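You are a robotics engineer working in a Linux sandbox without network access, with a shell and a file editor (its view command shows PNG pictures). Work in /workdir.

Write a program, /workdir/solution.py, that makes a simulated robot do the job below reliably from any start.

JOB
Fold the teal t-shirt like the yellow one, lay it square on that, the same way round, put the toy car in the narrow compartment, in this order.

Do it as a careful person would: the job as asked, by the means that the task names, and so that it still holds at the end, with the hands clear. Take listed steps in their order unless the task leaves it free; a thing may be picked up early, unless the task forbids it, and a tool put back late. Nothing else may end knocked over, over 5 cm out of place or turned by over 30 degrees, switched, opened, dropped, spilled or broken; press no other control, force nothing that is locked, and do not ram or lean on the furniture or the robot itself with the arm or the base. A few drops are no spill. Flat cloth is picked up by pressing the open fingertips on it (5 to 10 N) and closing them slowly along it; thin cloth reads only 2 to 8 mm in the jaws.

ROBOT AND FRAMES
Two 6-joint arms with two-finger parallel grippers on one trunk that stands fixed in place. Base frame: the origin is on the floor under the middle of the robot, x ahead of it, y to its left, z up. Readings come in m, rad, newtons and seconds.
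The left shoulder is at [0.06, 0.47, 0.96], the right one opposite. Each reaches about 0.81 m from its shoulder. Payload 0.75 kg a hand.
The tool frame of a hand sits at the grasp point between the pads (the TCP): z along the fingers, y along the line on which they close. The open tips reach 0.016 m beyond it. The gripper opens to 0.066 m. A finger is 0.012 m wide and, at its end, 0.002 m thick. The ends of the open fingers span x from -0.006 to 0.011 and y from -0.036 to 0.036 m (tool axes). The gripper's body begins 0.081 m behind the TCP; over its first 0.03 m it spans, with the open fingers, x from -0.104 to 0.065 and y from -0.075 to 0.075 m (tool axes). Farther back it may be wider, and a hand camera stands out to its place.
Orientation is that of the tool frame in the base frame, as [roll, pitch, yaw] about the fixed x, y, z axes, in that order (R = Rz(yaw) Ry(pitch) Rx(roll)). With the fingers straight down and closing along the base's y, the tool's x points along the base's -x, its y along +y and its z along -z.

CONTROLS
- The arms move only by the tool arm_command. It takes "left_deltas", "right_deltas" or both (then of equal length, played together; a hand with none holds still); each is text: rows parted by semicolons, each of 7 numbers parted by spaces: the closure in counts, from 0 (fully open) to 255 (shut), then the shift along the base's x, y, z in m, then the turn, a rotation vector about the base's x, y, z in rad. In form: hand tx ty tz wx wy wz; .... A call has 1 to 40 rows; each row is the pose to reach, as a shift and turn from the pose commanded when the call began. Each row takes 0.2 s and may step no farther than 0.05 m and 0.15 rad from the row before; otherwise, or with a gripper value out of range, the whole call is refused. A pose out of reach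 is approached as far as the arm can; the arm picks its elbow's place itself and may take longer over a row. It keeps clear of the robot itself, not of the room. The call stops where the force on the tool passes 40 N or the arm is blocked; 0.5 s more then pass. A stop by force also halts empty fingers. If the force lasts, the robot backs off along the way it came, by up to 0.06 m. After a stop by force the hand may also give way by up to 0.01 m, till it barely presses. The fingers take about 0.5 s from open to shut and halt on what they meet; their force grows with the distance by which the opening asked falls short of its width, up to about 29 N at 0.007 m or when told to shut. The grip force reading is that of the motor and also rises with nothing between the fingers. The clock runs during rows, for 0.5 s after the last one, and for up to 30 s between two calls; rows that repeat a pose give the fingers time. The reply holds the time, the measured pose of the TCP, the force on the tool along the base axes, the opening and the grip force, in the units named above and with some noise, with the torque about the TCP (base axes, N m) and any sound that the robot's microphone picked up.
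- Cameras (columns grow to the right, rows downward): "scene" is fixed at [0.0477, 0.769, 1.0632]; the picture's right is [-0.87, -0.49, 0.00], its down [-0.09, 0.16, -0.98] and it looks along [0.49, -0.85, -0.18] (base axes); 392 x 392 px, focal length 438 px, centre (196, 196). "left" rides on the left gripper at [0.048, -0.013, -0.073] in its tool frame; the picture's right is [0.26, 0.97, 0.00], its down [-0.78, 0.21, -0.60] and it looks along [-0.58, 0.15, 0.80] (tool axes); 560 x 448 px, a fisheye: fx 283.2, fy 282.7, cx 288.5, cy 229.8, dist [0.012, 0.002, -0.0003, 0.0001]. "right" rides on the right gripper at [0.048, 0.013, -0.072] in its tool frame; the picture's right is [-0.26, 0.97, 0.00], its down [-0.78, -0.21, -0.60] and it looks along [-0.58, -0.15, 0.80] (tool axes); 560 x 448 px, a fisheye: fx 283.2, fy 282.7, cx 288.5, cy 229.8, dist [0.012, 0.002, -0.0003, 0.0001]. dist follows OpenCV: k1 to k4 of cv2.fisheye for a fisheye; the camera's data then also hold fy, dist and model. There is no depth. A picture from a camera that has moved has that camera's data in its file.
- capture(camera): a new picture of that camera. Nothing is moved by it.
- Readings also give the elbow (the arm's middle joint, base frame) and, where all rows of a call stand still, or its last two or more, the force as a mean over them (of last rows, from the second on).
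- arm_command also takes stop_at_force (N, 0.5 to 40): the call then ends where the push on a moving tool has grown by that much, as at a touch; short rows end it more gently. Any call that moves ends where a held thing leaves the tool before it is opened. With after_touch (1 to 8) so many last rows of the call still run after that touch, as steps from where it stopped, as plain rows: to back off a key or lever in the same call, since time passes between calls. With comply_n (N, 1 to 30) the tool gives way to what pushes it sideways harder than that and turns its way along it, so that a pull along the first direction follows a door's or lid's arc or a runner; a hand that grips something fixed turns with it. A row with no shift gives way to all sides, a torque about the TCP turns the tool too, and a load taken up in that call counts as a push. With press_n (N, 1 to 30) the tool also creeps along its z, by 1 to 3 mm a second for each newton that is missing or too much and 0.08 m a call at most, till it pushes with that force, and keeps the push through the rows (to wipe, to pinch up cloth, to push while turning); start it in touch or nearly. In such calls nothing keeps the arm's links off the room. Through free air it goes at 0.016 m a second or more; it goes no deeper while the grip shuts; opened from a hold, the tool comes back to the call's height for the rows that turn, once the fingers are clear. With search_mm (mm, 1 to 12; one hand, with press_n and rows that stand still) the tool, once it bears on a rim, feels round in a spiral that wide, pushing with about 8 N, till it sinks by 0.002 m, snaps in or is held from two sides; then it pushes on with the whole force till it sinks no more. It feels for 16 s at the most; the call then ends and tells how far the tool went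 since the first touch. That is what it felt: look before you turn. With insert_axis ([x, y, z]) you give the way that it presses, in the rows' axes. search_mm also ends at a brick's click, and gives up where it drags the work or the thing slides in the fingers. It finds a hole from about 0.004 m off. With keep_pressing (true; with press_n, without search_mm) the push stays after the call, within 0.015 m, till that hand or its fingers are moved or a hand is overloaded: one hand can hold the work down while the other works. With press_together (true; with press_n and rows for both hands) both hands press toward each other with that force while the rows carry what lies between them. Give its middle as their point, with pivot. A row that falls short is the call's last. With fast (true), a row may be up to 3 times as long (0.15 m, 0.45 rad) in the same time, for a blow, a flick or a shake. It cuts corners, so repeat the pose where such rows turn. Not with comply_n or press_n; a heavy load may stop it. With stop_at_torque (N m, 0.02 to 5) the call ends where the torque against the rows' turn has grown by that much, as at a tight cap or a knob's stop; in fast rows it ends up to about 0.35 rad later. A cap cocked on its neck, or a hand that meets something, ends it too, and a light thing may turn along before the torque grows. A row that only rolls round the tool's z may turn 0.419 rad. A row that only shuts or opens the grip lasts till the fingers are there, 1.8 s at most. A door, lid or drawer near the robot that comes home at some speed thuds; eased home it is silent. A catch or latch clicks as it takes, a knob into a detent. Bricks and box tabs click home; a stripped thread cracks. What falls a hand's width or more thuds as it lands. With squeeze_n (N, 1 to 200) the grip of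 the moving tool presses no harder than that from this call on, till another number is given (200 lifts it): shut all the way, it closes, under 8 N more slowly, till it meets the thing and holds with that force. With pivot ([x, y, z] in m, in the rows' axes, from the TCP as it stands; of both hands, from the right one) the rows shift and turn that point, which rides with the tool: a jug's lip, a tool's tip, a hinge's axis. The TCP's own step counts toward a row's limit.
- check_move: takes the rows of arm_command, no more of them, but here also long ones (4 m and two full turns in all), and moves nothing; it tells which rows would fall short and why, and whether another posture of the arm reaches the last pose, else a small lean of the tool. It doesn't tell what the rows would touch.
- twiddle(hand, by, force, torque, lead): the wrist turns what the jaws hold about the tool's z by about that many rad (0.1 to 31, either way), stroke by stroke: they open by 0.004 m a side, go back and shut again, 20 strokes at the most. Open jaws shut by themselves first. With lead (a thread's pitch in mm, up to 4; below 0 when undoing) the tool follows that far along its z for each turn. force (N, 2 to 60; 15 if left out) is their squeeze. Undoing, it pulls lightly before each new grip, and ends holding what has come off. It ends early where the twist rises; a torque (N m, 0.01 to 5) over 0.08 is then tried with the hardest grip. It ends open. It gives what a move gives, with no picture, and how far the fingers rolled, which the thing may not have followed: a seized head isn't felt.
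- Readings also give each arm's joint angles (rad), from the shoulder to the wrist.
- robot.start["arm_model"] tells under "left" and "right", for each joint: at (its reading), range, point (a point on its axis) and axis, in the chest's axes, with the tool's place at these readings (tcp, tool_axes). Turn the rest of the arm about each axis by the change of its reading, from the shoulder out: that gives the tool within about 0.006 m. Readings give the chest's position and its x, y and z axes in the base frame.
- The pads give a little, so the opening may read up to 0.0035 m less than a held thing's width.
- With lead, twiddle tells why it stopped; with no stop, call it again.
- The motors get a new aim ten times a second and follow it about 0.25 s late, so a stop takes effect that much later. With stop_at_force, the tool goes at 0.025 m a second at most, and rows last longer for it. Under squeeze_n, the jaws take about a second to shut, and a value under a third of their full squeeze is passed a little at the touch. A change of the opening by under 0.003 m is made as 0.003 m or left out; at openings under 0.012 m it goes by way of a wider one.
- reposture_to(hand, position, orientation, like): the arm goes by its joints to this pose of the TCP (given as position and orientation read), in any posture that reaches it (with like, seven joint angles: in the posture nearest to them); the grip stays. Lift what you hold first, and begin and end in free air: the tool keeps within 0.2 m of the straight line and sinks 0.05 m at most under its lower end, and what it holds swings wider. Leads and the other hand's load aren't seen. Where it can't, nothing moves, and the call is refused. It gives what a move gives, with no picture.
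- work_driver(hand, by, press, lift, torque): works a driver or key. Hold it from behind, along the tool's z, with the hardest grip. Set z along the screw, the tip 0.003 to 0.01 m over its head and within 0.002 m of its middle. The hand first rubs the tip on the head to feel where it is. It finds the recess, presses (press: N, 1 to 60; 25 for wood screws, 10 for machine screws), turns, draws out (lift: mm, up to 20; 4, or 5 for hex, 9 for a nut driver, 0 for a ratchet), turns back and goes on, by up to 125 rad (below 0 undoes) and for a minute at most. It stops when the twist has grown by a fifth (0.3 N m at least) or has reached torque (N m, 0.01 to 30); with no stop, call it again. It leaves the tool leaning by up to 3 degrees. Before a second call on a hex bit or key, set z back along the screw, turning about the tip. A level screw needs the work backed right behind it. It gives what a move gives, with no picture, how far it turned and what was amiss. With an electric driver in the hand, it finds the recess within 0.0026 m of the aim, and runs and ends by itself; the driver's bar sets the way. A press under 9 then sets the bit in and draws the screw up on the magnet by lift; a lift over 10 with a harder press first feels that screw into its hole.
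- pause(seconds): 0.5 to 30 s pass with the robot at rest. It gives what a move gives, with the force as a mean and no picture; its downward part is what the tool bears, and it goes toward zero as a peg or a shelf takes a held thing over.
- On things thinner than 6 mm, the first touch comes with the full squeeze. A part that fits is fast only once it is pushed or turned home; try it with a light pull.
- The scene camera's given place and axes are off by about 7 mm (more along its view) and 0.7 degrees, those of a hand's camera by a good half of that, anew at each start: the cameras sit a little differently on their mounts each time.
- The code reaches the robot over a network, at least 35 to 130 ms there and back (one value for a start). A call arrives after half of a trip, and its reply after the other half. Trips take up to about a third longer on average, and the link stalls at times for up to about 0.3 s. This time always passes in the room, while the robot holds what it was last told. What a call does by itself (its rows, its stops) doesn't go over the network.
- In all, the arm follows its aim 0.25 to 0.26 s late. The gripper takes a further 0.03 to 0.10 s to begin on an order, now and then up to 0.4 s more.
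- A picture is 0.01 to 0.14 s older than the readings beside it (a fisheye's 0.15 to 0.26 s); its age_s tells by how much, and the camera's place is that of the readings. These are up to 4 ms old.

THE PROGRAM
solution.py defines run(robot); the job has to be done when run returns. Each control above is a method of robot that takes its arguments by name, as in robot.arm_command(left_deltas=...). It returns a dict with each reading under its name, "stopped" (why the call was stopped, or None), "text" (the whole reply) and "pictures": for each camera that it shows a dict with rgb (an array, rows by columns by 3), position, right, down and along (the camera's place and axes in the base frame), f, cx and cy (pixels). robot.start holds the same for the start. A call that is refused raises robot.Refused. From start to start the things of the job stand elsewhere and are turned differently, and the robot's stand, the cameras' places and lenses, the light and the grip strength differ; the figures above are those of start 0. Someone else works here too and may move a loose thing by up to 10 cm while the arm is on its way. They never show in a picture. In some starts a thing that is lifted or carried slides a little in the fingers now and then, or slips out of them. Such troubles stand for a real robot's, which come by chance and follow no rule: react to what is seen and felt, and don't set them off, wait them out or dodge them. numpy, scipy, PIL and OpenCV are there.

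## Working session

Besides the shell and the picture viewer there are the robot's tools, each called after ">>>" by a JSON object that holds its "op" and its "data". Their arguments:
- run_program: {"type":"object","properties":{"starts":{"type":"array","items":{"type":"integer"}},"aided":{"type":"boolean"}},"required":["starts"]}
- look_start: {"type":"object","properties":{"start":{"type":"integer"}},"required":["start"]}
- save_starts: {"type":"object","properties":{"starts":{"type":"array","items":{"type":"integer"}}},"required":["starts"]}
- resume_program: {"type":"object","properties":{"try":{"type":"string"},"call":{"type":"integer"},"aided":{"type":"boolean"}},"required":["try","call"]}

Start 0 reads:
time_s: 0.0
left_position: [0.3925, 0.232, 1.0128]
left_orientation: [3.133, -0.01, 3.14]
left_wrist_force: [0.0, -0.2, 0.0]
left_ft_torque: [0.01, -0.03, 0.01]
left_width: 0.0659
left_finger_force: 0.0
left_joint angles: [0.621, 0.185, 0.0, 1.492, 0.0, 1.48, 0.62]
left_elbow: [0.1519, 0.404, 1.244]
right_position: [0.2684, -0.1099, 1.0806]
right_orientation: [-3.131, -0.007, -3.14]
right_wrist_force: [-1.1, 0.2, -0.3]
right_ft_torque: [0.02, 0.0, 0.01]
right_width: 0.0659
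right_finger_force: 0.1
right_joint angles: [1.045, 0.211, 0.0, 1.227, 0.002, 1.716, 1.044]
right_elbow: [0.1209, -0.3649, 1.2411]
chest position: [-0.0001, 0.0, 0.9602]
chest axes: [[1.0, 0.0, 0.0], [0.0, 1.0, 0.0], [0.0, 0.0, 1.0]]
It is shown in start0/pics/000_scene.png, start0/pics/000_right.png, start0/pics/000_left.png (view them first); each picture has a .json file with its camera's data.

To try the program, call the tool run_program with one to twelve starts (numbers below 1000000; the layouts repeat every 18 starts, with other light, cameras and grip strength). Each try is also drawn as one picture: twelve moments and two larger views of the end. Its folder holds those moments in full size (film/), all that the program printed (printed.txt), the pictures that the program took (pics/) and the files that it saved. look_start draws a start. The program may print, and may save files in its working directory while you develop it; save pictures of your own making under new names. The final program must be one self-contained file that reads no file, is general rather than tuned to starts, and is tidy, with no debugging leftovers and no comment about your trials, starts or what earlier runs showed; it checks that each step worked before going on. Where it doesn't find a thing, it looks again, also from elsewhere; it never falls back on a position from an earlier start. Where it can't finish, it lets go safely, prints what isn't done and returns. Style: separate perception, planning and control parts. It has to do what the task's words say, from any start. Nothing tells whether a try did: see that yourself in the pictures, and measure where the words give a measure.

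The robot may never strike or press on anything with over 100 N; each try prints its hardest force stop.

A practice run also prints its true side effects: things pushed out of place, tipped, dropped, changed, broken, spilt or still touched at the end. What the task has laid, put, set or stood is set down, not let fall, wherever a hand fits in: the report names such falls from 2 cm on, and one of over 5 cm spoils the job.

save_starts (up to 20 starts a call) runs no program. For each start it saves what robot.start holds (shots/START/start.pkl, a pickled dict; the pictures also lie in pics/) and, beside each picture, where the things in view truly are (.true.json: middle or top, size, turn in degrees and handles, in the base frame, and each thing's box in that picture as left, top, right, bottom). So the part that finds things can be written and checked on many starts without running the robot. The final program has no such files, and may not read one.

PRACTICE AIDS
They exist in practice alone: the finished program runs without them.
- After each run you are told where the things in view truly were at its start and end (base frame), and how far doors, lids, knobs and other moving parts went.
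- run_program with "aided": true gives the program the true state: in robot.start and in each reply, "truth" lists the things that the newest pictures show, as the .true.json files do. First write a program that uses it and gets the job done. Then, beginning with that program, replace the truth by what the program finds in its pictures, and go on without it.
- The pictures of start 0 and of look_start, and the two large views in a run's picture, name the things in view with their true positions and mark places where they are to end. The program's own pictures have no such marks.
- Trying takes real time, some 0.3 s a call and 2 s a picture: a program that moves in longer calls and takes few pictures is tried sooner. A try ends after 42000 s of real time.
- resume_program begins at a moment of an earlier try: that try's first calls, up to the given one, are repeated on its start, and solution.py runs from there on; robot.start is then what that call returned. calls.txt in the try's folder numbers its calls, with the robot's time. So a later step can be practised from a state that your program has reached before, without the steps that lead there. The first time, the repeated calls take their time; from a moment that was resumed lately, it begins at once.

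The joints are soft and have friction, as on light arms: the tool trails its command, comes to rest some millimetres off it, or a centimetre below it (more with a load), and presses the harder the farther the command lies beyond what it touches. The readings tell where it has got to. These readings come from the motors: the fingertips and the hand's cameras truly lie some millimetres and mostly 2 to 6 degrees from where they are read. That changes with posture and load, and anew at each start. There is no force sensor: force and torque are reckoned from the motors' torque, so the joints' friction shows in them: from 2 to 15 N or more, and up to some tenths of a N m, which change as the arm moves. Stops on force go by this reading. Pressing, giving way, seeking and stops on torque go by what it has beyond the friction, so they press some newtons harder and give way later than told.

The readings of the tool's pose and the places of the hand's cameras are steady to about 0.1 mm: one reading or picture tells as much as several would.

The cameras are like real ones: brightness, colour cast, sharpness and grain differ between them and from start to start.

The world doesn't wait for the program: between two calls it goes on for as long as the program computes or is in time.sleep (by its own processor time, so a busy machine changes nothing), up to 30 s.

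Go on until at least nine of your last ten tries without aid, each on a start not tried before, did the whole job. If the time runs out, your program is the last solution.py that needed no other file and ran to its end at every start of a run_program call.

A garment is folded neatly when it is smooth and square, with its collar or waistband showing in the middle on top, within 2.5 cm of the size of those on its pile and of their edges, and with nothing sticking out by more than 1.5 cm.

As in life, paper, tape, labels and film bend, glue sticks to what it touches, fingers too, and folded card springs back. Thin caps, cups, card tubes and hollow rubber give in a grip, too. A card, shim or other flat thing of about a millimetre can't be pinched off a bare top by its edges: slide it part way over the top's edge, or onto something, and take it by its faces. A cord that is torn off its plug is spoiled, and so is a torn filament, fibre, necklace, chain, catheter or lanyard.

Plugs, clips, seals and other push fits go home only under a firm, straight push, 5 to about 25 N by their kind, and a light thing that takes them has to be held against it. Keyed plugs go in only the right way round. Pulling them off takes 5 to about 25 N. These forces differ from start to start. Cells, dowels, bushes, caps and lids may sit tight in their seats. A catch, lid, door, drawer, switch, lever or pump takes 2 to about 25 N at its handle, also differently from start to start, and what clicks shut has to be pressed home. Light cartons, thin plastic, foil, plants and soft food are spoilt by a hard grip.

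```bash
cd /workdir; ls -laR . | head -50; cat start0/pics/*.json; nproc; free -g; python3 -c "import cv2, scipy, numpy; print(cv2.__version__, scipy.__version__, numpy.__version__)"; pip list 2>/dev/null
```

```text
.:
total 16
drwxr-xr-x  4 agent agent 4096 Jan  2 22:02 .
drwxr-xr-x 22 root  root  4096 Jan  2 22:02 ..
drwxr-xr-x  2 agent agent 4096 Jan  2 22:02 pics
drwxr-xr-x  3 agent agent 4096 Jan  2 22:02 start0

./pics:
total 8
drwxr-xr-x 2 agent agent 4096 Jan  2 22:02 .
drwxr-xr-x 4 agent agent 4096 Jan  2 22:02 ..

./start0:
total 12
drwxr-xr-x 3 agent agent 4096 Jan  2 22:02 .
drwxr-xr-x 4 agent agent 4096 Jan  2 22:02 ..
drwxr-xr-x 2 agent agent 4096 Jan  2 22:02 pics

./start0/pics:
total 900
drwxr-xr-x 2 agent agent   4096 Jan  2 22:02 .
drwxr-xr-x 3 agent agent   4096 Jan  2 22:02 ..
-rw-r--r-- 1 agent agent    270 Jan  1  1970 000_left.json
-rw-r--r-- 1 agent agent 331938 Jan  1  1970 000_left.png
-rw-r--r-- 1 agent agent    271 Jan  1  1970 000_right.json
-rw-r--r-- 1 agent agent 334399 Jan  1  1970 000_right.png
-rw-r--r-- 1 agent agent    193 Jan  1  1970 000_scene.json
-rw-r--r-- 1 agent agent 226789 Jan  1  1970 000_scene.png
{"position": [0.3446, 0.2178, 1.0854], "right": [-0.2546, 0.967, 0.0113], "down": [0.7826, 0.1992, 0.5898], "along": [0.5681, 0.159, -0.8075], "f": 283.2, "cx": 288.5, "cy": 229.8, "fy": 282.7, "dist": [0.012, 0.002, -0.0003, 0.0001], "model": "fisheye", "age_s": 0.218}{"position": [0.221, -0.096, 1.1544], "right": [0.2548, 0.967, -0.0121], "down": [0.7802, -0.198, 0.5934], "along": [0.5714, -0.1606, -0.8048], "f": 283.2, "cx": 288.5, "cy": 229.8, "fy": 282.7, "dist": [0.012, 0.002, -0.0003, 0.0001], "model": "fisheye", "age_s": 0.225}{"position": [0.0477, 0.769, 1.0632], "right": [-0.8692, -0.4945, 0.0], "down": [-0.091, 0.16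, -0.9829], "along": [0.486, -0.8543, -0.184], "f": 438.5, "cx": 196.0, "cy": 196.0, "age_s": 0.117}2
               total        used        free      shared  buff/cache   available
Mem:               3           0           3           0           0           3
Swap:              0           0           0
4.12.0 1.16.1 2.3.5
```

View /workdir/start0/pics/000_scene.png

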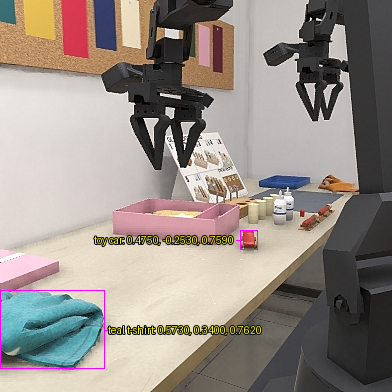

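View /workdir/start0/pics/000_left.png

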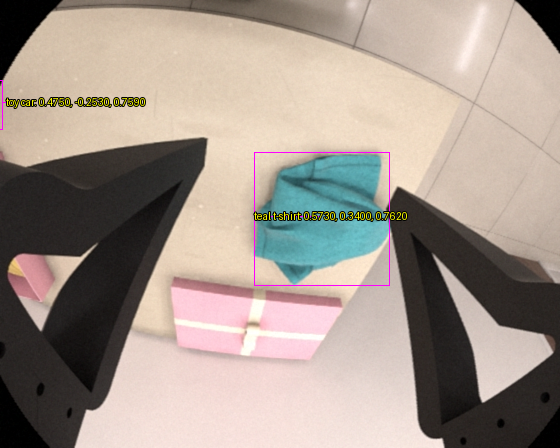

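View /workdir/start0/pics/000_right.png

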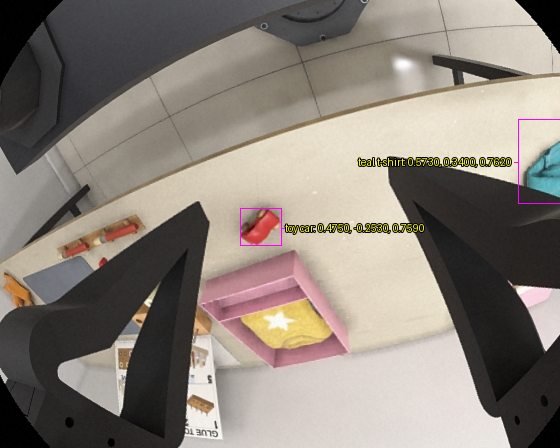

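>>> {"op": "save_starts", "data": {"starts": [0,1,2,3,4,5,6,7,8,9,10,11,12,13,14,15,16,17]}}

```text
shots/0: start.pkl, pics/000_scene.true.json, pics/000_right.true.json, pics/000_left.true.json
shots/1: start.pkl, pics/000_scene.true.json, pics/000_right.true.json, pics/000_left.true.json
shots/2: start.pkl, pics/000_scene.true.json, pics/000_right.true.json, pics/000_left.true.json
shots/3: start.pkl, pics/000_scene.true.json, pics/000_right.true.json, pics/000_left.true.json
shots/4: start.pkl, pics/000_scene.true.json, pics/000_right.true.json, pics/000_left.true.json
shots/5: start.pkl, pics/000_scene.true.json, pics/000_right.true.json, pics/000_left.true.json
shots/6: start.pkl, pics/000_scene.true.json, pics/000_right.true.json, pics/000_left.true.json
shots/7: start.pkl, pics/000_scene.true.json, pics/000_right.true.json, pics/000_left.true.json
shots/8: start.pkl, pics/000_scene.true.json, pics/000_right.true.json, pics/000_left.true.json
shots/9: start.pkl, pics/000_scene.true.json, pics/000_right.true.json, pics/000_left.true.json
shots/10: start.pkl, pics/000_scene.true.json, pics/000_right.true.json, pics/000_left.true.json
shots/11: start.pkl, pics/000_scene.true.json, pics/000_right.true.json, pics/000_left.true.json
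shots/12: start.pkl, pics/000_scene.true.json, pics/000_right.true.json, pics/000_left.true.json
shots/13: start.pkl, pics/000_scene.true.json, pics/000_right.true.json, pics/000_left.true.json
shots/14: start.pkl, pics/000_scene.true.json, pics/000_right.true.json, pics/000_left.true.json
shots/15: start.pkl, pics/000_scene.true.json, pics/000_right.true.json, pics/000_left.true.json
shots/16: start.pkl, pics/000_scene.true.json, pics/000_right.true.json, pics/000_left.true.json
shots/17: start.pkl, pics/000_scene.true.json, pics/000_right.true.json, pics/000_left.true.json
```

>>> {"op": "look_start", "data": {"start": 1}}

```text
time_s: 0.0
left_position: [0.3402, 0.098, 1.0225]
left_orientation: [3.131, -0.01, -3.142]
left_wrist_force: [-0.8, 0.1, -0.7]
left_ft_torque: [-0.01, -0.06, 0.01]
left_width: 0.066
left_finger_force: 0.1
left_joint angles: [0.925, 0.391, 0.0, 1.155, 0.003, 1.611, 0.923]
left_elbow: [0.162, 0.3351, 1.2151]
right_position: [0.367, -0.2017, 1.0382]
right_orientation: [-3.133, -0.009, -3.138]
right_wrist_force: [0.4, -0.4, -0.5]
right_ft_torque: [-0.02, -0.01, -0.01]
right_width: 0.066
right_finger_force: 0.0
right_joint angles: [0.719, 0.173, 0.0, 1.422, 0.0, 1.559, 0.714]
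right_elbow: [0.1431, -0.397, 1.2451]
chest position: [-0.0, 0.0001, 0.9599]
chest axes: [[1.0, 0.0004, 0.0], [-0.0004, 1.0, 0.0], [0.0, 0.0, 1.0]]
pictures: runs/002_start1/pics/000_scene.png, runs/002_start1/pics/000_right.png, runs/002_start1/pics/000_left.png
```

```bash
cd /workdir; mkdir -p dev; cat > dev/montage.py <<'E'
import sys, cv2, numpy as np
def montage(paths, cols, out, scale=1.0, labels=None):
    ims=[]
    for i,p in enumerate(paths):
        im=cv2.imread(p) if isinstance(p,str) else p
        im=cv2.resize(im,None,fx=scale,fy=scale,interpolation=cv2.INTER_AREA)
        if labels: cv2.putText(im,str(labels[i]),(5,18),0,0.6,(0,0,255),2)
        ims.append(im)
    H=max(i.shape[0] for i in ims); W=max(i.shape[1] for i in ims)
    rows=(len(ims)+cols-1)//cols
    M=np.zeros((rows*H,cols*W,3),np.uint8)
    for i,im in enumerate(ims):
        r,c=divmod(i,cols); M[r*H:r*H+im.shape[0],c*W:c*W+im.shape[1]]=im
    cv2.imwrite(out,M)
if __name__=='__main__':
    montage(sys.argv[4:],int(sys.argv[2]),sys.argv[1],float(sys.argv[3]),[p.split('/')[-1][:12] for p in sys.argv[4:]])
E
cd /workdir; python3 -c "
import sys; sys.path.insert(0,'dev')
from montage import montage
for a in (0,6,12):
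    ps=[];ls=[]
    for s in range(a,a+6):
        for c in ('left','right'):
            ps.append(f'shots/{s}/pics/000_{c}.png'); ls.append(f'{s} {c}')
    montage(ps,4,f'dev/m{a}.png',0.85,ls)
montage([f'shots/{s}/pics/000_scene.png' for s in range(18)],6,'dev/ms.png',0.8,list(range(18)))
"
```

```text
(no output)
```

View /workdir/dev/m0.png

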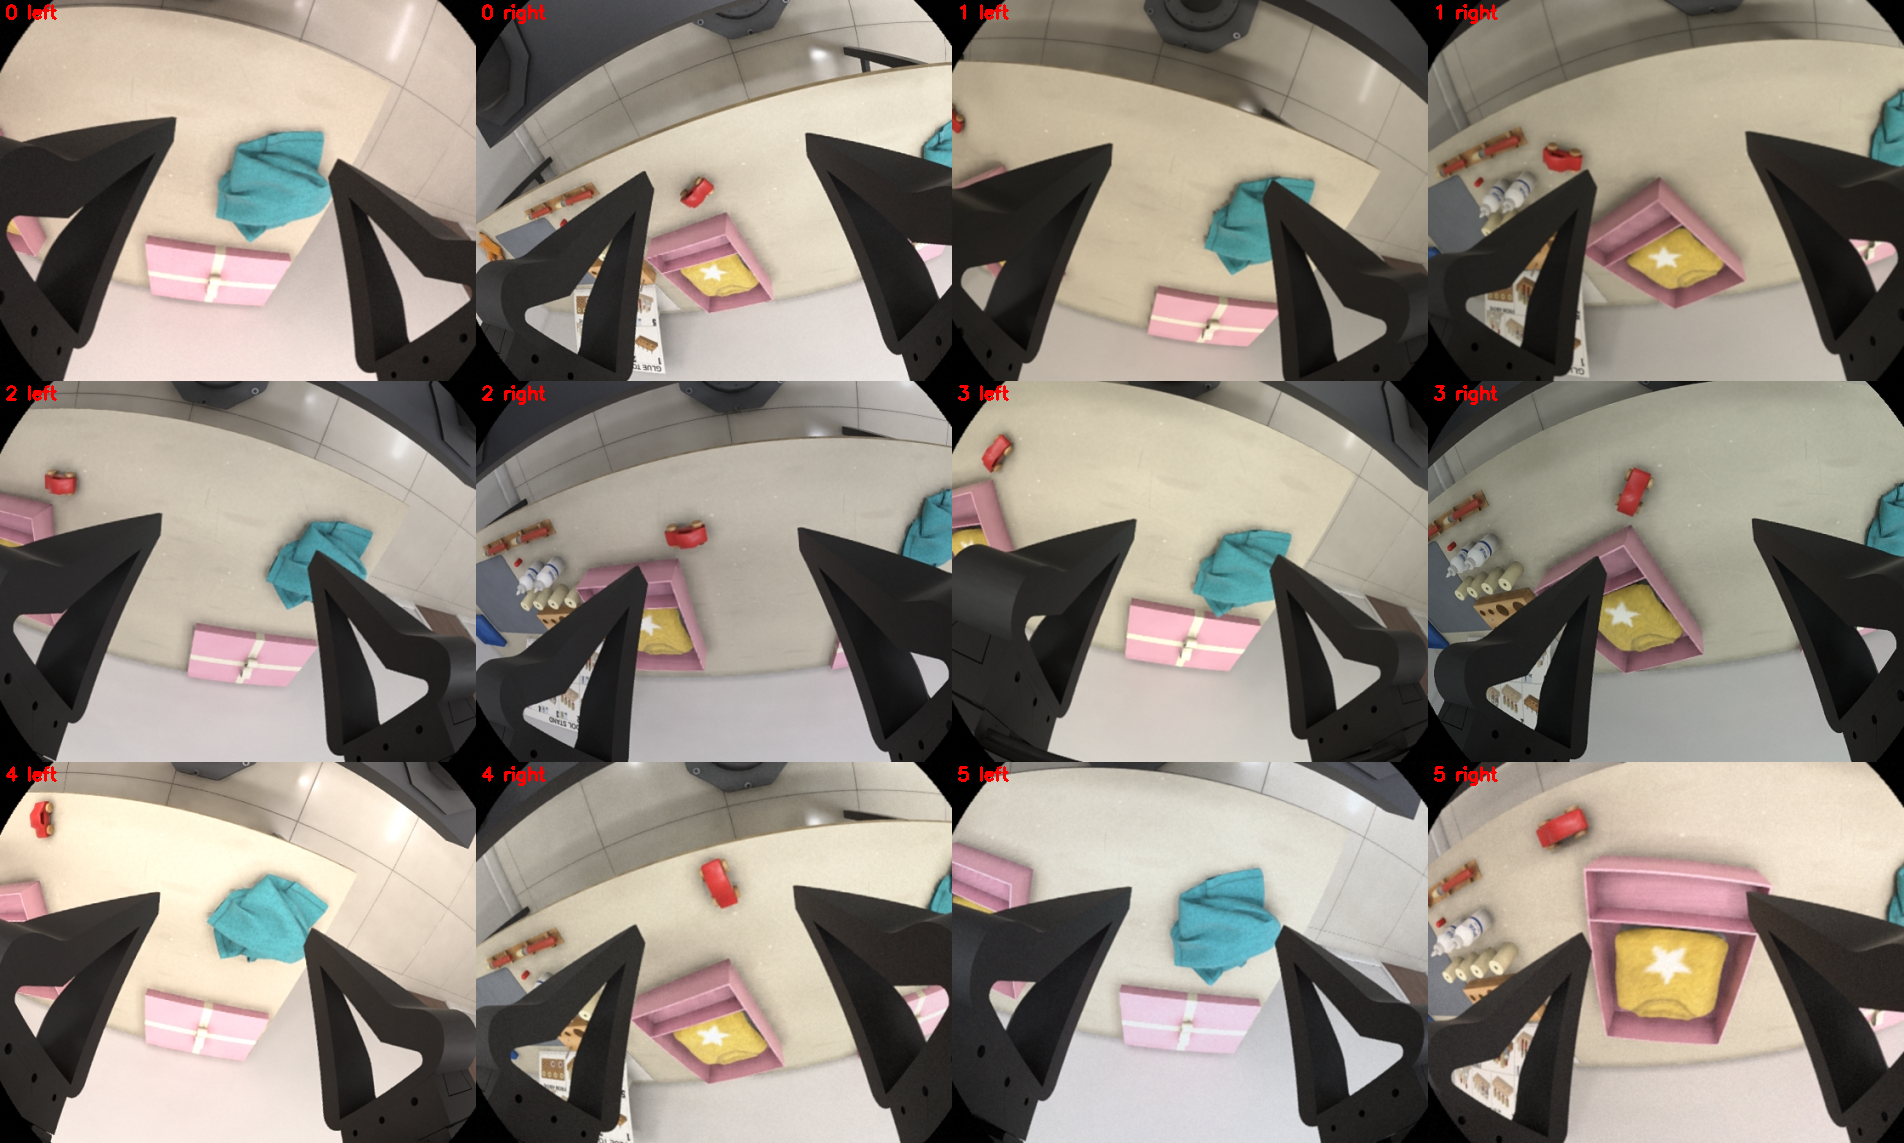

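View /workdir/dev/m6.png

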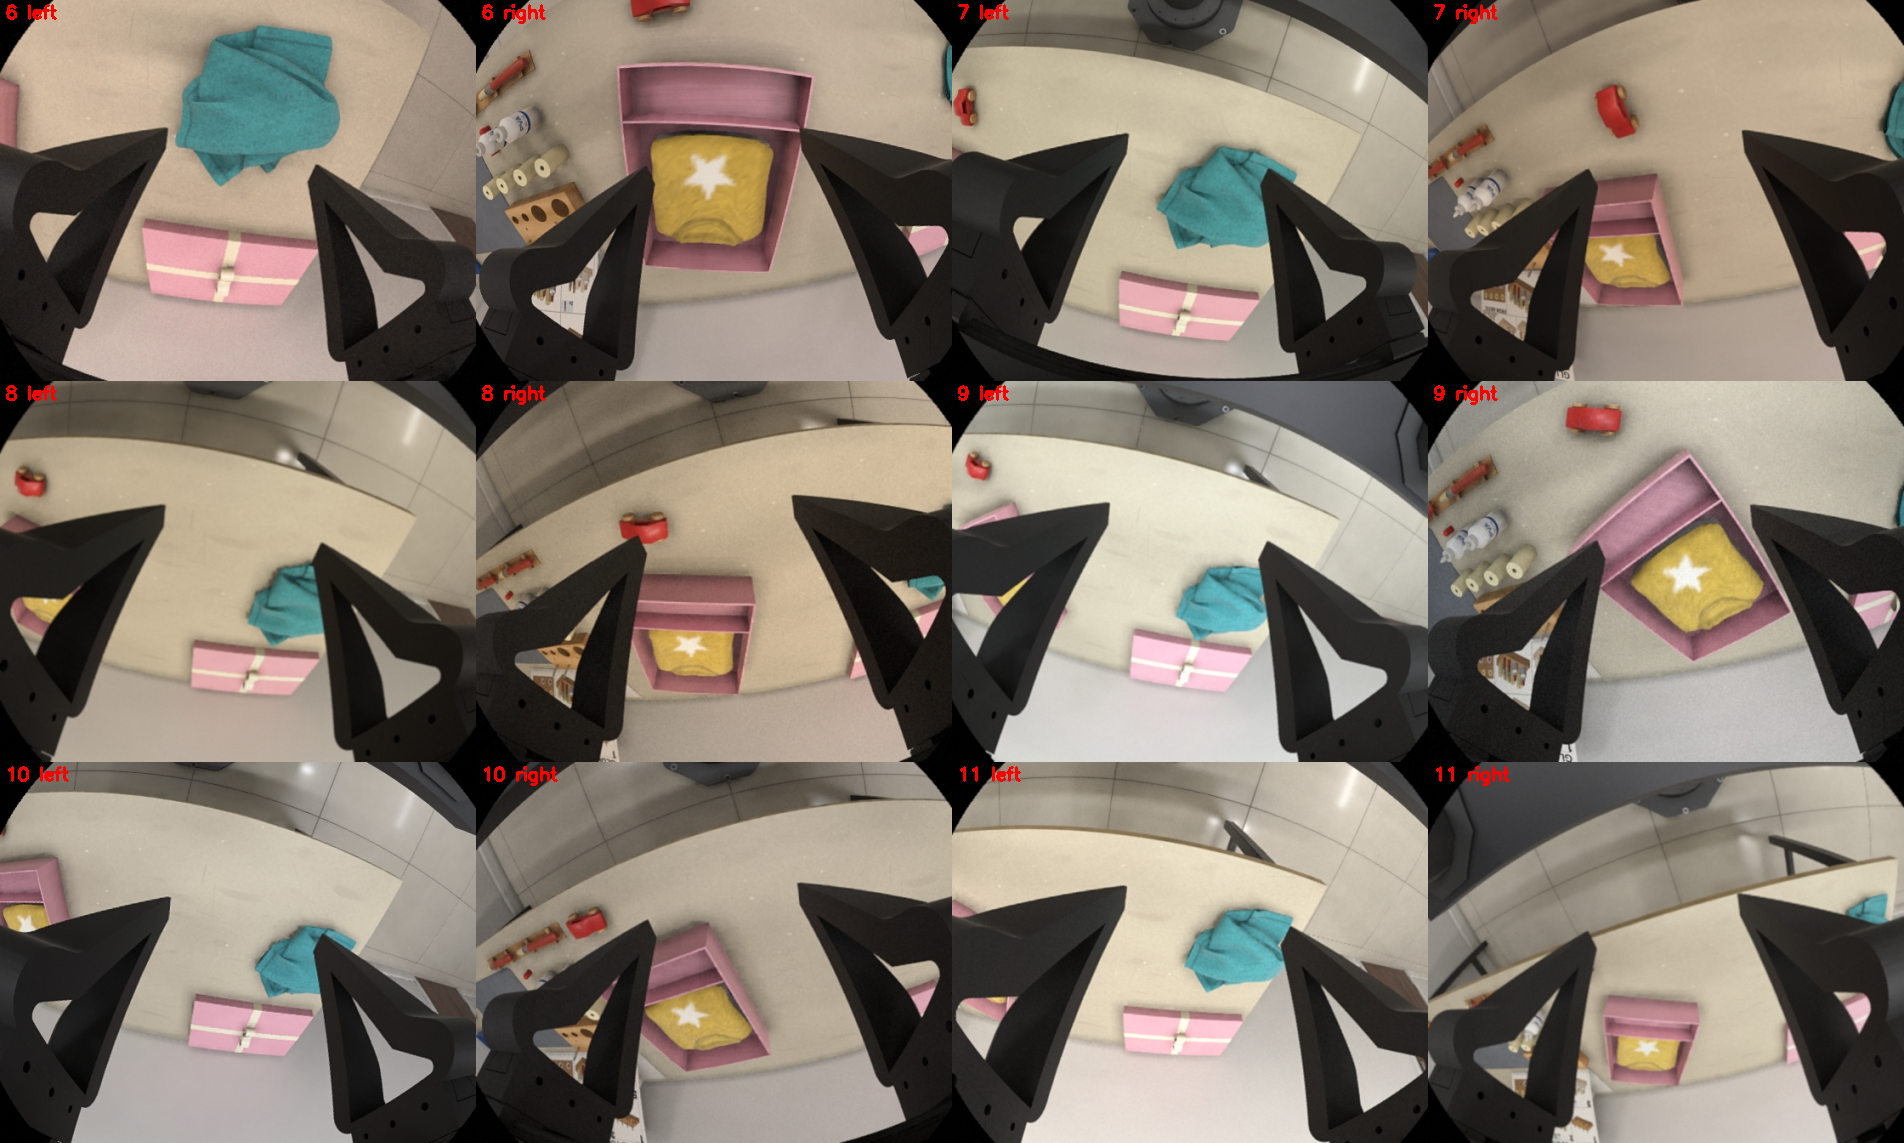

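View /workdir/dev/ms.png

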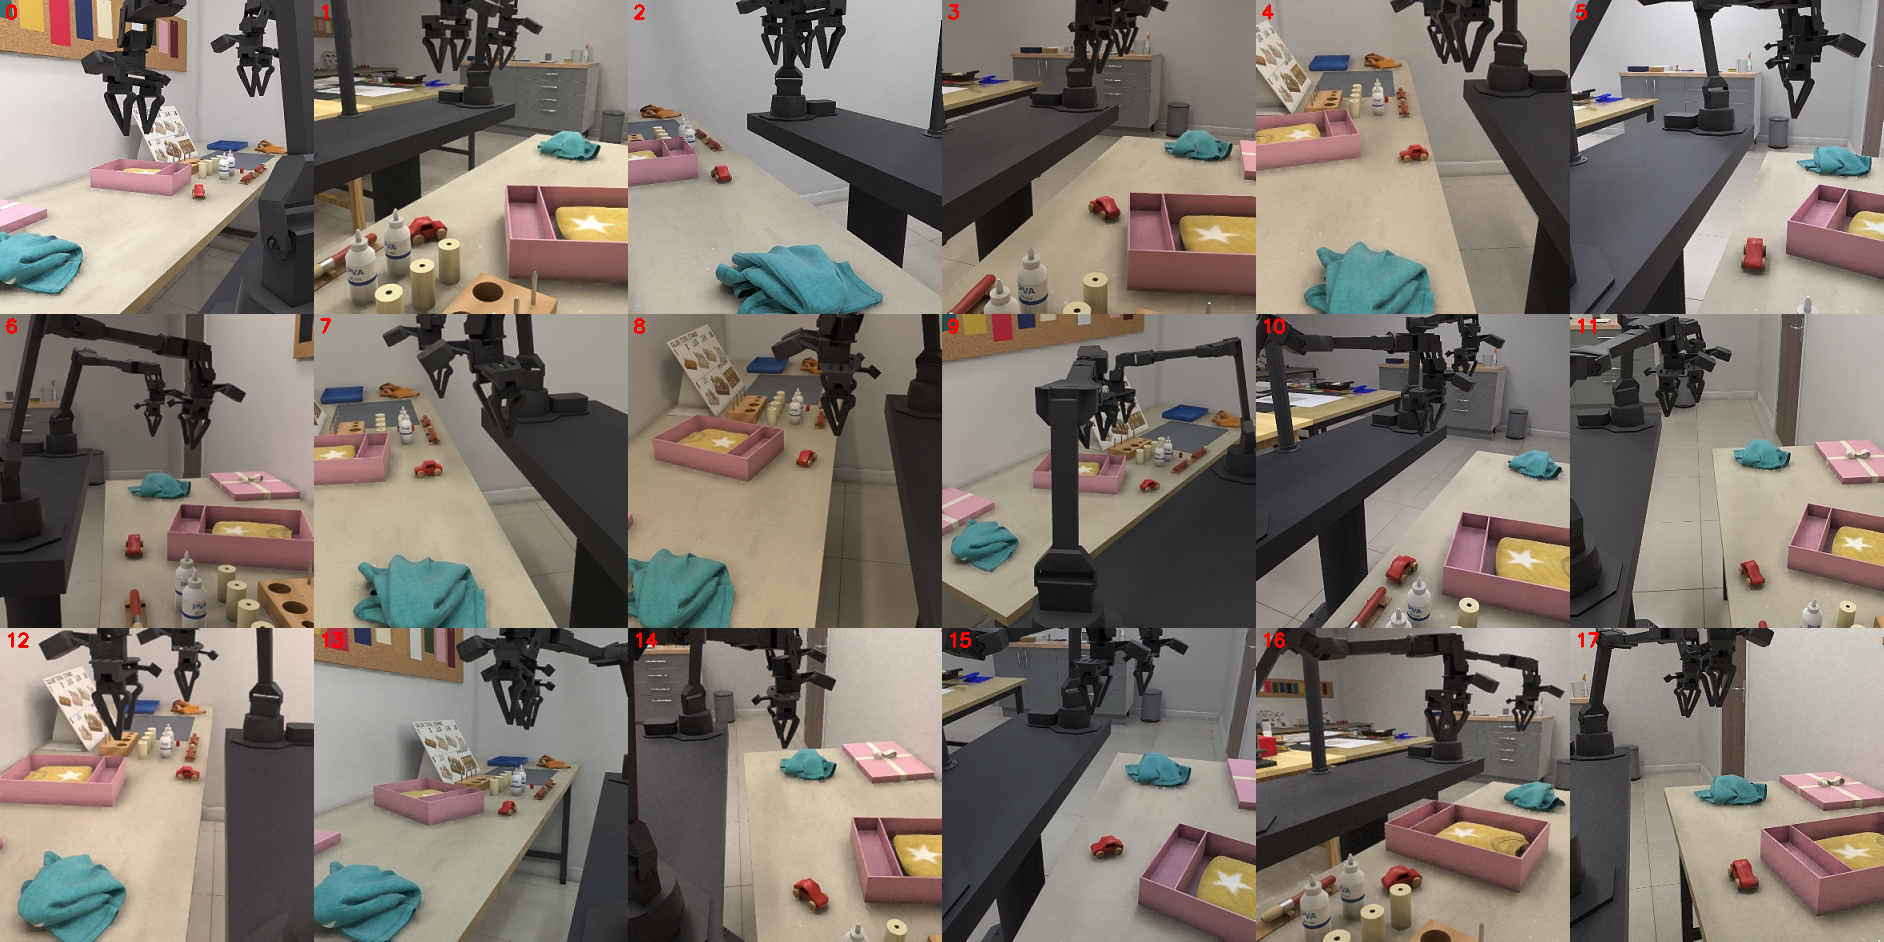

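```bash
cd /workdir; python3 -c "
import json,glob
for s in range(18):
    d={}
    for f in glob.glob(f'shots/{s}/pics/*.true.json'):
        for t in json.load(open(f))['things']:
            t.pop('box'); d[t['name']]=t
    print(s)
    for t in d.values(): print('   ',t)
"
```

```text
0
    {'name': 'teal t-shirt', 'centre': [0.573, 0.34, 0.762], 'corners': [[0.453, 0.385, 0.742], [0.508, 0.263, 0.747], [0.656, 0.263, 0.753], [0.649, 0.397, 0.744]], 'top_z': 0.8, 'own_corners': [[0.488, 0.322, 0.742], [0.578, 0.256, 0.741], [0.635, 0.278, 0.741], [0.464, 0.392, 0.741]], 'lies_open': 0.26, 'neck': [0.634, 0.346, 0.742]}
    {'name': 'toy car', 'centre': [0.475, -0.253, 0.759], 'size': [0.074, 0.041, 0.038], 'yaw': 115.0, 'tilt': 0, 'foot_top_z': [0.74, 0.778]}Traceback (most recent call last):
  File "<string>", line 7, in <module>
    t.pop('box'); d[t['name']]=t
    ~~~~~^^^^^^^
KeyError: 'box'
```

```bash
cd /workdir; python3 -c "
import json,glob,pickle
for s in range(18):
    d={}
    for f in glob.glob(f'shots/{s}/pics/*.true.json'):
        for t in json.load(open(f))['things']:
            t.pop('box',0); d[t['name']]=t
    st=pickle.load(open(f'shots/{s}/start.pkl','rb'))
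    print(s, st['chest position'], st['arm_model']['left']['point'][1], st['left_position'], st['right_position'])
    for t in d.values(): print('   ',str(list(t.values())).replace(' ',''))
"
```

```text
0 [-0.0001, 0.0, 0.9602] [0.06, 0.47, 0.0] [0.3925, 0.232, 1.0128] [0.2684, -0.1099, 1.0806]
    ['tealt-shirt',[0.573,0.34,0.762],[[0.453,0.385,0.742],[0.508,0.263,0.747],[0.656,0.263,0.753],[0.649,0.397,0.744]],0.8,[[0.488,0.322,0.742],[0.578,0.256,0.741],[0.635,0.278,0.741],[0.464,0.392,0.741]],0.26,[0.634,0.346,0.742]]
    ['toycar',[0.475,-0.253,0.759],[0.074,0.041,0.038],115.0,0,[0.74,0.778]]
1 [-0.0, 0.0001, 0.9599] [0.06, 0.47, 0.0] [0.3402, 0.098, 1.0225] [0.367, -0.2017, 1.0382]
    ['tealt-shirt',[0.519,0.275,0.762],[[0.405,0.331,0.742],[0.446,0.205,0.747],[0.594,0.19,0.753],[0.6,0.324,0.744]],0.799,[[0.433,0.266,0.742],[0.516,0.191,0.741],[0.574,0.207,0.741],[0.415,0.337,0.741]],0.26,[0.58,0.275,0.742]]
    ['toycar',[0.458,-0.415,0.759],[0.074,0.041,0.038],60.0,0,[0.74,0.778]]
    ['narrowcompartment',[0.62,-0.337,0.77],[0.21,0.062],-63.0]
    ['smallgluebottle',[0.485,-0.52,0.793],[0.038,0.038,0.107],-90.0,0,[0.74,0.847]]
    ['pinkgiftbox',[0.728,-0.281,0.774],[0.216,0.312,0.068],-63.0,0,[0.74,0.808]]
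    ['sparerollersleeve',[0.563,-0.495,0.77],[0.032,0.032,0.06],90.0,0,[0.74,0.8]]
2 [0.0, -0.0, 0.9602] [0.06, 0.47, 0.0] [0.3158, 0.1604, 1.0596] [0.2868, -0.0453, 1.0546]
    ['tealt-shirt',[0.472,0.385,0.762],[[0.369,0.459,0.742],[0.39,0.327,0.747],[0.533,0.289,0.753],[0.561,0.42,0.744]],0.799,[[0.386,0.389,0.742],[0.456,0.302,0.741],[0.516,0.308,0.741],[0.381,0.463,0.741]],0.25,[0.533,0.374,0.742]]
    ['toycar',[0.421,-0.144,0.759],[0.074,0.041,0.038],-91.0,0,[0.74,0.778]]
    ['narrowcompartment',[0.505,-0.285,0.77],[0.21,0.062],-92.0]
3 [-0.0002, 0.0, 0.9599] [0.06, 0.47, 0.0] [0.3136, 0.1651, 1.0622] [0.3328, -0.1209, 1.0393]
    ['tealt-shirt',[0.517,0.339,0.762],[[0.403,0.396,0.742],[0.444,0.269,0.747],[0.592,0.254,0.753],[0.598,0.388,0.744]],0.8,[[0.431,0.33,0.742],[0.514,0.255,0.741],[0.572,0.271,0.741],[0.414,0.402,0.741]],0.25,[0.578,0.339,0.742]]
    ['toycar',[0.376,-0.192,0.759],[0.074,0.041,0.038],142.0,0,[0.74,0.778]]
    ['narrowcompartment',[0.493,-0.311,0.77],[0.21,0.062],-75.0]
    ['pinkgiftbox',[0.611,-0.28,0.774],[0.216,0.312,0.068],-75.0,0,[0.74,0.808]]
    ['foldedyellowt-shirt',[0.643,-0.271,0.774],[0.18,0.199,0.02],-75.0,0,[0.764,0.785]]
    ['foldedwhitet-shirt',[0.643,-0.268,0.754],[0.18,0.199,0.02],-75.0,0,[0.741,0.766]]
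4 [-0.0001, -0.0001, 0.96] [0.06, 0.47, 0.0] [0.3481, 0.233, 1.0861] [0.3271, -0.135, 1.0173]
    ['tealt-shirt',[0.495,0.339,0.762],[[0.399,0.309,0.747],[0.523,0.229,0.753],[0.59,0.345,0.744],[0.419,0.441,0.742]],0.799,[[0.414,0.369,0.742],[0.454,0.265,0.741],[0.514,0.253,0.741],[0.431,0.441,0.741]],0.26,[0.55,0.311,0.742]]
    ['toycar',[0.389,-0.154,0.759],[0.074,0.041,0.038],9.0,0,[0.74,0.778]]
    ['narrowcompartment',[0.587,-0.272,0.77],[0.21,0.062],-77.0]
    ['pinkgiftbox',[0.706,-0.244,0.774],[0.216,0.312,0.068],-77.0,0,[0.74,0.808]]
5 [-0.0, 0.0, 0.9598] [0.06, 0.47, 0.0] [0.3055, 0.3234, 1.0376] [0.3499, -0.0527, 0.9981]
    ['tealt-shirt',[0.473,0.407,0.762],[[0.349,0.435,0.742],[0.419,0.322,0.747],[0.565,0.341,0.753],[0.541,0.473,0.744]],0.8,[[0.391,0.378,0.742],[0.49,0.324,0.741],[0.543,0.353,0.741],[0.358,0.444,0.741]],0.25,[0.533,0.42,0.742]]
    ['toycar',[0.296,-0.196,0.759],[0.074,0.041,0.038],-85.0,0,[0.74,0.778]]
    ['narrowcompartment',[0.411,-0.063,0.77],[0.21,0.062],-106.0]
    ['pinkgiftbox',[0.529,-0.096,0.774],[0.216,0.312,0.068],-106.0,0,[0.74,0.808]]
    ['foldedyellowt-shirt',[0.56,-0.104,0.774],[0.18,0.199,0.02],-106.0,0,[0.764,0.785]]
    ['foldedwhitet-shirt',[0.558,-0.105,0.754],[0.18,0.199,0.02],-106.0,0,[0.741,0.766]]
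    ['sparerollersleeve',[0.463,-0.395,0.77],[0.032,0.032,0.06],90.0,0,[0.74,0.8]]
    ['smallgluebottle',[0.385,-0.42,0.793],[0.038,0.038,0.107],-90.0,0,[0.74,0.847]]
6 [-0.0, -0.0, 0.96] [0.06, 0.47, 0.0] [0.3978, 0.1288, 0.9657] [0.4487, -0.3083, 0.9926]
    ['tealt-shirt',[0.428,0.164,0.762],[[0.316,0.224,0.742],[0.353,0.096,0.747],[0.5,0.077,0.753],[0.511,0.21,0.744]],0.8,[[0.342,0.157,0.742],[0.422,0.08,0.741],[0.481,0.094,0.741],[0.327,0.23,0.741]],0.25,[0.489,0.161,0.742]]
    ['toycar',[0.308,-0.358,0.759],[0.074,0.041,0.038],-95.0,0,[0.74,0.778]]
    ['narrowcompartment',[0.441,-0.321,0.77],[0.21,0.062],-107.0]
    ['pinkgiftbox',[0.558,-0.356,0.774],[0.216,0.312,0.068],-107.0,0,[0.74,0.808]]
    ['foldedyellowt-shirt',[0.59,-0.364,0.774],[0.18,0.199,0.02],-107.0,0,[0.764,0.785]]
    ['foldedwhitet-shirt',[0.587,-0.365,0.754],[0.18,0.199,0.02],-107.0,0,[0.741,0.766]]
    ['sparerollersleeve',[0.463,-0.658,0.77],[0.032,0.032,0.06],90.0,0,[0.74,0.8]]
    ['smallgluebottle',[0.385,-0.692,0.793],[0.038,0.038,0.107],-70.0,0,[0.74,0.847]]
    ['pinklid',[0.765,0.19,0.765],[0.226,0.322,0.051],2.0,0,[0.74,0.791]]
    ['roundpastebrush',[0.296,-0.654,0.757],[0.018,0.018,0.142],0.0,90,[0.746,0.768]]
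7 [-0.0, -0.0001, 0.9599] [0.06, 0.47, 0.0] [0.3241, 0.1418, 0.9921] [0.3732, -0.1887, 0.9916]
    ['tealt-shirt',[0.474,0.234,0.762],[[0.38,0.197,0.747],[0.51,0.127,0.753],[0.568,0.248,0.744],[0.39,0.33,0.742]],0.799,[[0.391,0.259,0.742],[0.439,0.158,0.741],[0.499,0.15,0.741],[0.403,0.331,0.741]],0.26,[0.53,0.21,0.742]]
    ['toycar',[0.398,-0.285,0.759],[0.074,0.041,0.038],3.0,0,[0.74,0.778]]
    ['narrowcompartment',[0.535,-0.376,0.77],[0.21,0.062],-96.0]
    ['pinkgiftbox',[0.656,-0.389,0.774],[0.216,0.312,0.068],-96.0,0,[0.74,0.808]]
    ['foldedyellowt-shirt',[0.689,-0.392,0.774],[0.18,0.199,0.02],-96.0,0,[0.764,0.785]]
    ['smallgluebottle',[0.435,-0.57,0.793],[0.038,0.038,0.107],-90.0,0,[0.74,0.847]]
    ['sparerollersleeve',[0.513,-0.545,0.77],[0.032,0.032,0.06],90.0,0,[0.74,0.8]]
    ['foldedwhitet-shirt',[0.688,-0.393,0.754],[0.18,0.199,0.02],-96.0,0,[0.741,0.766]]
8 [-0.0001, -0.0001, 0.96] [0.06, 0.47, 0.0] [0.3237, 0.144, 1.013] [0.3426, -0.0884, 0.9897]
    ['tealt-shirt',[0.58,0.32,0.762],[[0.469,0.383,0.742],[0.504,0.254,0.747],[0.65,0.231,0.753],[0.664,0.364,0.744]],0.799,[[0.493,0.315,0.742],[0.573,0.236,0.741],[0.632,0.249,0.741],[0.48,0.388,0.741]],0.25,[0.641,0.316,0.742]]
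    ['toycar',[0.412,-0.225,0.759],[0.074,0.041,0.038],-106.0,0,[0.74,0.778]]
    ['narrowcompartment',[0.552,-0.203,0.77],[0.21,0.062],-106.0]
    ['pinkgiftbox',[0.669,-0.237,0.774],[0.216,0.312,0.068],-106.0,0,[0.74,0.808]]
    ['foldedyellowt-shirt',[0.7,-0.245,0.774],[0.18,0.199,0.02],-106.0,0,[0.764,0.785]]
9 [-0.0001, 0.0002, 0.9601] [0.06, 0.47, 0.0] [0.2669, 0.1129, 1.0779] [0.4366, -0.27, 1.0036]
    ['tealt-shirt',[0.551,0.259,0.762],[[0.444,0.328,0.742],[0.471,0.197,0.747],[0.616,0.166,0.753],[0.638,0.298,0.744]],0.799,[[0.465,0.259,0.742],[0.539,0.175,0.741],[0.599,0.184,0.741],[0.456,0.332,0.741]],0.25,[0.612,0.251,0.742]]
    ['toycar',[0.353,-0.347,0.759],[0.074,0.041,0.038],-115.0,0,[0.74,0.778]]
    ['narrowcompartment',[0.503,-0.328,0.77],[0.21,0.062],-66.0]
    ['pinkgiftbox',[0.614,-0.278,0.774],[0.216,0.312,0.068],-66.0,0,[0.74,0.808]]
    ['foldedyellowt-shirt',[0.643,-0.263,0.774],[0.18,0.199,0.02],-66.0,0,[0.764,0.785]]
    ['foldedwhitet-shirt',[0.642,-0.263,0.754],[0.18,0.199,0.02],-66.0,0,[0.741,0.766]]
    ['sparerollersleeve',[0.513,-0.608,0.77],[0.032,0.032,0.06],90.0,0,[0.74,0.8]]
    ['smallgluebottle',[0.435,-0.642,0.793],[0.038,0.038,0.107],-70.0,0,[0.74,0.847]]
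    ['roundpastebrush',[0.346,-0.604,0.757],[0.018,0.018,0.142],0.0,90,[0.746,0.768]]
10 [0.0001, 0.0003, 0.9599] [0.06, 0.47, 0.0] [0.3525, 0.2256, 1.0791] [0.3481, -0.0611, 0.9908]
    ['tealt-shirt',[0.591,0.444,0.762],[[0.498,0.404,0.747],[0.631,0.338,0.753],[0.684,0.461,0.744],[0.504,0.537,0.742]],0.8,[[0.507,0.466,0.742],[0.558,0.366,0.741],[0.618,0.36,0.741],[0.517,0.539,0.741]],0.25,[0.648,0.422,0.742]]
    ['toycar',[0.399,-0.311,0.759],[0.074,0.041,0.038],84.0,0,[0.74,0.778]]
    ['narrowcompartment',[0.515,-0.22,0.77],[0.21,0.062],-82.0]
    ['pinkgiftbox',[0.635,-0.203,0.774],[0.216,0.312,0.068],-82.0,0,[0.74,0.808]]
    ['foldedyellowt-shirt',[0.668,-0.198,0.774],[0.18,0.199,0.02],-82.0,0,[0.764,0.785]]
    ['foldedwhitet-shirt',[0.668,-0.196,0.754],[0.18,0.199,0.02],-82.0,0,[0.741,0.766]]
    ['smallgluebottle',[0.485,-0.42,0.793],[0.038,0.038,0.107],-90.0,0,[0.74,0.847]]
11 [0.0, 0.0001, 0.96] [0.06, 0.47, 0.0] [0.3259, 0.1405, 1.0467] [0.2661, -0.1157, 1.0816]
    ['tealt-shirt',[0.569,0.298,0.762],[[0.47,0.378,0.742],[0.482,0.245,0.747],[0.623,0.198,0.753],[0.659,0.327,0.744]],0.799,[[0.482,0.307,0.742],[0.547,0.216,0.741],[0.608,0.219,0.741],[0.482,0.381,0.741]],0.25,[0.628,0.284,0.742]]
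    ['toycar',[0.444,-0.375,0.759],[0.074,0.041,0.038],-73.0,0,[0.74,0.778]]
    ['narrowcompartment',[0.612,-0.264,0.77],[0.21,0.062],-116.0]
12 [-0.0001, 0.0001, 0.96] [0.06, 0.47, 0.0] [0.3538, 0.2234, 1.0508] [0.2751, -0.0912, 1.0544]
    ['tealt-shirt',[0.448,0.273,0.762],[[0.349,0.255,0.747],[0.463,0.16,0.753],[0.543,0.268,0.744],[0.385,0.383,0.742]],0.799,[[0.371,0.313,0.742],[0.399,0.204,0.741],[0.456,0.185,0.741],[0.397,0.382,0.741]],0.25,[0.499,0.238,0.742]]
    ['toycar',[0.289,-0.329,0.759],[0.074,0.041,0.038],-179.0,0,[0.74,0.778]]
    ['narrowcompartment',[0.509,-0.204,0.77],[0.21,0.062],-87.0]
    ['pinkgiftbox',[0.63,-0.196,0.774],[0.216,0.312,0.068],-87.0,0,[0.74,0.808]]
13 [-0.0001, -0.0001, 0.9601] [0.06, 0.47, 0.0] [0.3146, 0.1644, 1.0503] [0.3448, -0.0781, 1.0319]
    ['tealt-shirt',[0.523,0.363,0.762],[[0.425,0.445,0.742],[0.435,0.312,0.747],[0.575,0.262,0.753],[0.614,0.39,0.744]],0.799,[[0.437,0.374,0.742],[0.5,0.281,0.741],[0.56,0.283,0.741],[0.437,0.448,0.741]],0.26,[0.582,0.347,0.742]]
    ['toycar',[0.447,-0.27,0.759],[0.074,0.041,0.038],84.0,0,[0.74,0.778]]
    ['narrowcompartment',[0.599,-0.178,0.77],[0.21,0.062],-117.0]
    ['pinkgiftbox',[0.708,-0.233,0.774],[0.216,0.312,0.068],-117.0,0,[0.74,0.808]]
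14 [0.0001, -0.0001, 0.9601] [0.06, 0.47, 0.0] [0.3713, 0.1931, 1.0337] [0.3221, -0.1475, 1.0138]
    ['tealt-shirt',[0.465,0.269,0.762],[[0.372,0.23,0.747],[0.504,0.163,0.753],[0.559,0.285,0.744],[0.379,0.363,0.742]],0.799,[[0.381,0.292,0.742],[0.432,0.192,0.741],[0.492,0.185,0.741],[0.391,0.365,0.741]],0.25,[0.522,0.246,0.742]]
    ['toycar',[0.348,-0.358,0.759],[0.074,0.041,0.038],-56.0,0,[0.74,0.778]]
    ['narrowcompartment',[0.505,-0.282,0.77],[0.21,0.062],-99.0]
    ['pinkgiftbox',[0.625,-0.302,0.774],[0.216,0.312,0.068],-99.0,0,[0.74,0.808]]
    ['foldedyellowt-shirt',[0.657,-0.306,0.774],[0.18,0.199,0.02],-99.0,0,[0.764,0.785]]
    ['smallgluebottle',[0.385,-0.52,0.793],[0.038,0.038,0.107],-90.0,0,[0.74,0.847]]
15 [0.0, -0.0, 0.9599] [0.06, 0.47, 0.0] [0.3534, 0.2244, 1.0456] [0.2855, -0.0511, 1.0614]
    ['tealt-shirt',[0.411,0.293,0.762],[[0.289,0.332,0.742],[0.349,0.213,0.747],[0.497,0.22,0.753],[0.484,0.353,0.744]],0.8,[[0.327,0.271,0.742],[0.42,0.21,0.741],[0.475,0.234,0.741],[0.299,0.34,0.741]],0.26,[0.471,0.302,0.742]]
    ['toycar',[0.338,-0.162,0.759],[0.074,0.041,0.038],-149.0,0,[0.74,0.778]]
    ['narrowcompartment',[0.496,-0.21,0.77],[0.21,0.062],-106.0]
    ['pinkgiftbox',[0.613,-0.245,0.774],[0.216,0.312,0.068],-106.0,0,[0.74,0.808]]
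16 [0.0001, -0.0001, 0.9598] [0.06, 0.47, 0.0] [0.4027, 0.3764, 0.9923] [0.3494, -0.0544, 1.0006]
    ['tealt-shirt',[0.464,0.357,0.762],[[0.371,0.318,0.747],[0.502,0.251,0.753],[0.558,0.372,0.744],[0.379,0.452,0.742]],0.8,[[0.38,0.38,0.742],[0.43,0.28,0.741],[0.49,0.273,0.741],[0.391,0.453,0.741]],0.26,[0.521,0.334,0.742]]
    ['toycar',[0.401,-0.311,0.759],[0.074,0.041,0.038],64.0,0,[0.74,0.778]]
    ['narrowcompartment',[0.312,-0.104,0.77],[0.21,0.062],-90.0]
    ['pinkgiftbox',[0.434,-0.104,0.774],[0.216,0.312,0.068],-90.0,0,[0.74,0.808]]
    ['foldedyellowt-shirt',[0.467,-0.103,0.774],[0.18,0.199,0.02],-90.0,0,[0.764,0.785]]
    ['foldedwhitet-shirt',[0.467,-0.104,0.754],[0.18,0.199,0.02],-90.0,0,[0.741,0.766]]
    ['sparerollersleeve',[0.463,-0.395,0.77],[0.032,0.032,0.06],90.0,0,[0.74,0.8]]
    ['smallgluebottle',[0.385,-0.42,0.793],[0.038,0.038,0.107],-90.0,0,[0.74,0.847]]
    ['pinklid',[0.765,0.39,0.765],[0.226,0.322,0.051],2.0,0,[0.74,0.791]]
17 [0.0002, 0.0, 0.96] [0.06, 0.47, 0.0] [0.3439, 0.0853, 1.0166] [0.3584, -0.2152, 1.0678]
    ['tealt-shirt',[0.487,0.161,0.762],[[0.376,0.223,0.742],[0.411,0.094,0.747],[0.558,0.072,0.753],[0.571,0.206,0.744]],0.8,[[0.401,0.156,0.742],[0.48,0.077,0.741],[0.539,0.09,0.741],[0.387,0.228,0.741]],0.25,[0.548,0.157,0.742]]
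    ['toycar',[0.38,-0.346,0.759],[0.074,0.041,0.038],-87.0,0,[0.74,0.778]]
    ['narrowcompartment',[0.488,-0.366,0.77],[0.21,0.062],-83.0]
    ['pinkgiftbox',[0.609,-0.352,0.774],[0.216,0.312,0.068],-83.0,0,[0.74,0.808]]
    ['foldedyellowt-shirt',[0.641,-0.347,0.774],[0.18,0.199,0.02],-83.0,0,[0.764,0.785]]
    ['foldedwhitet-shirt',[0.642,-0.345,0.754],[0.18,0.199,0.02],-83.0,0,[0.741,0.766]]
```

```bash
cd /workdir; cat > solution.py <<'E'
import numpy as np, time, os, sys
from scipy.spatial.transform import Rotation as Rot
def run(robot):
    print(os.getcwd(), os.listdir('.'), sys.version, os.cpu_count())
    s=robot.start
    print([k for k in s.keys()])
    def rows(d,w,g=0):
        n=int(max(np.ceil(np.linalg.norm(d)/0.04),np.ceil(np.linalg.norm(w)/0.12),1))
        return n,[(g,np.array(d)*(i+1)/n,np.array(w)*(i+1)/n) for i in range(n)]
    def txt(r): return '; '.join(f"{g} "+' '.join(f'{v:.5f}' for v in list(d)+list(w)) for g,d,w in r)
    t=time.time()
    n,r=rows(np.array([0.5,0.33,0.95])-s['left_position'],[0,0.6,0])
    o=robot.arm_command(left_deltas=txt(r))
    print(time.time()-t,o['text'],list(o['pictures'].keys()), list(o.keys())); print(o.get('truth'))
    t=time.time()
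    o=robot.capture(camera='left')
    print(time.time()-t,o['text'],list(o['pictures'].keys()))
    n,r=rows(np.array([0.6,-0.25,0.95])-s['right_position'],[0,0.6,0])
    t=time.time()
    print(robot.check_move(right_deltas=txt(r)))
    o=robot.arm_command(right_deltas=txt(r))
    print(time.time()-t,o['text'],list(o['pictures'].keys()))
    t=time.time()
    o=robot.pause(seconds=2)
    print(time.time()-t,o['text'],list(o['pictures'].keys()))
    o=robot.capture(camera='right')
    n,r=rows([0.05,0,-0.08],[0,0,0])
    o=robot.arm_command(left_deltas=txt(r))
    o=robot.capture(camera='left')
    print(o['text'],o.get('truth'))
E
```

```text
(no output)
```

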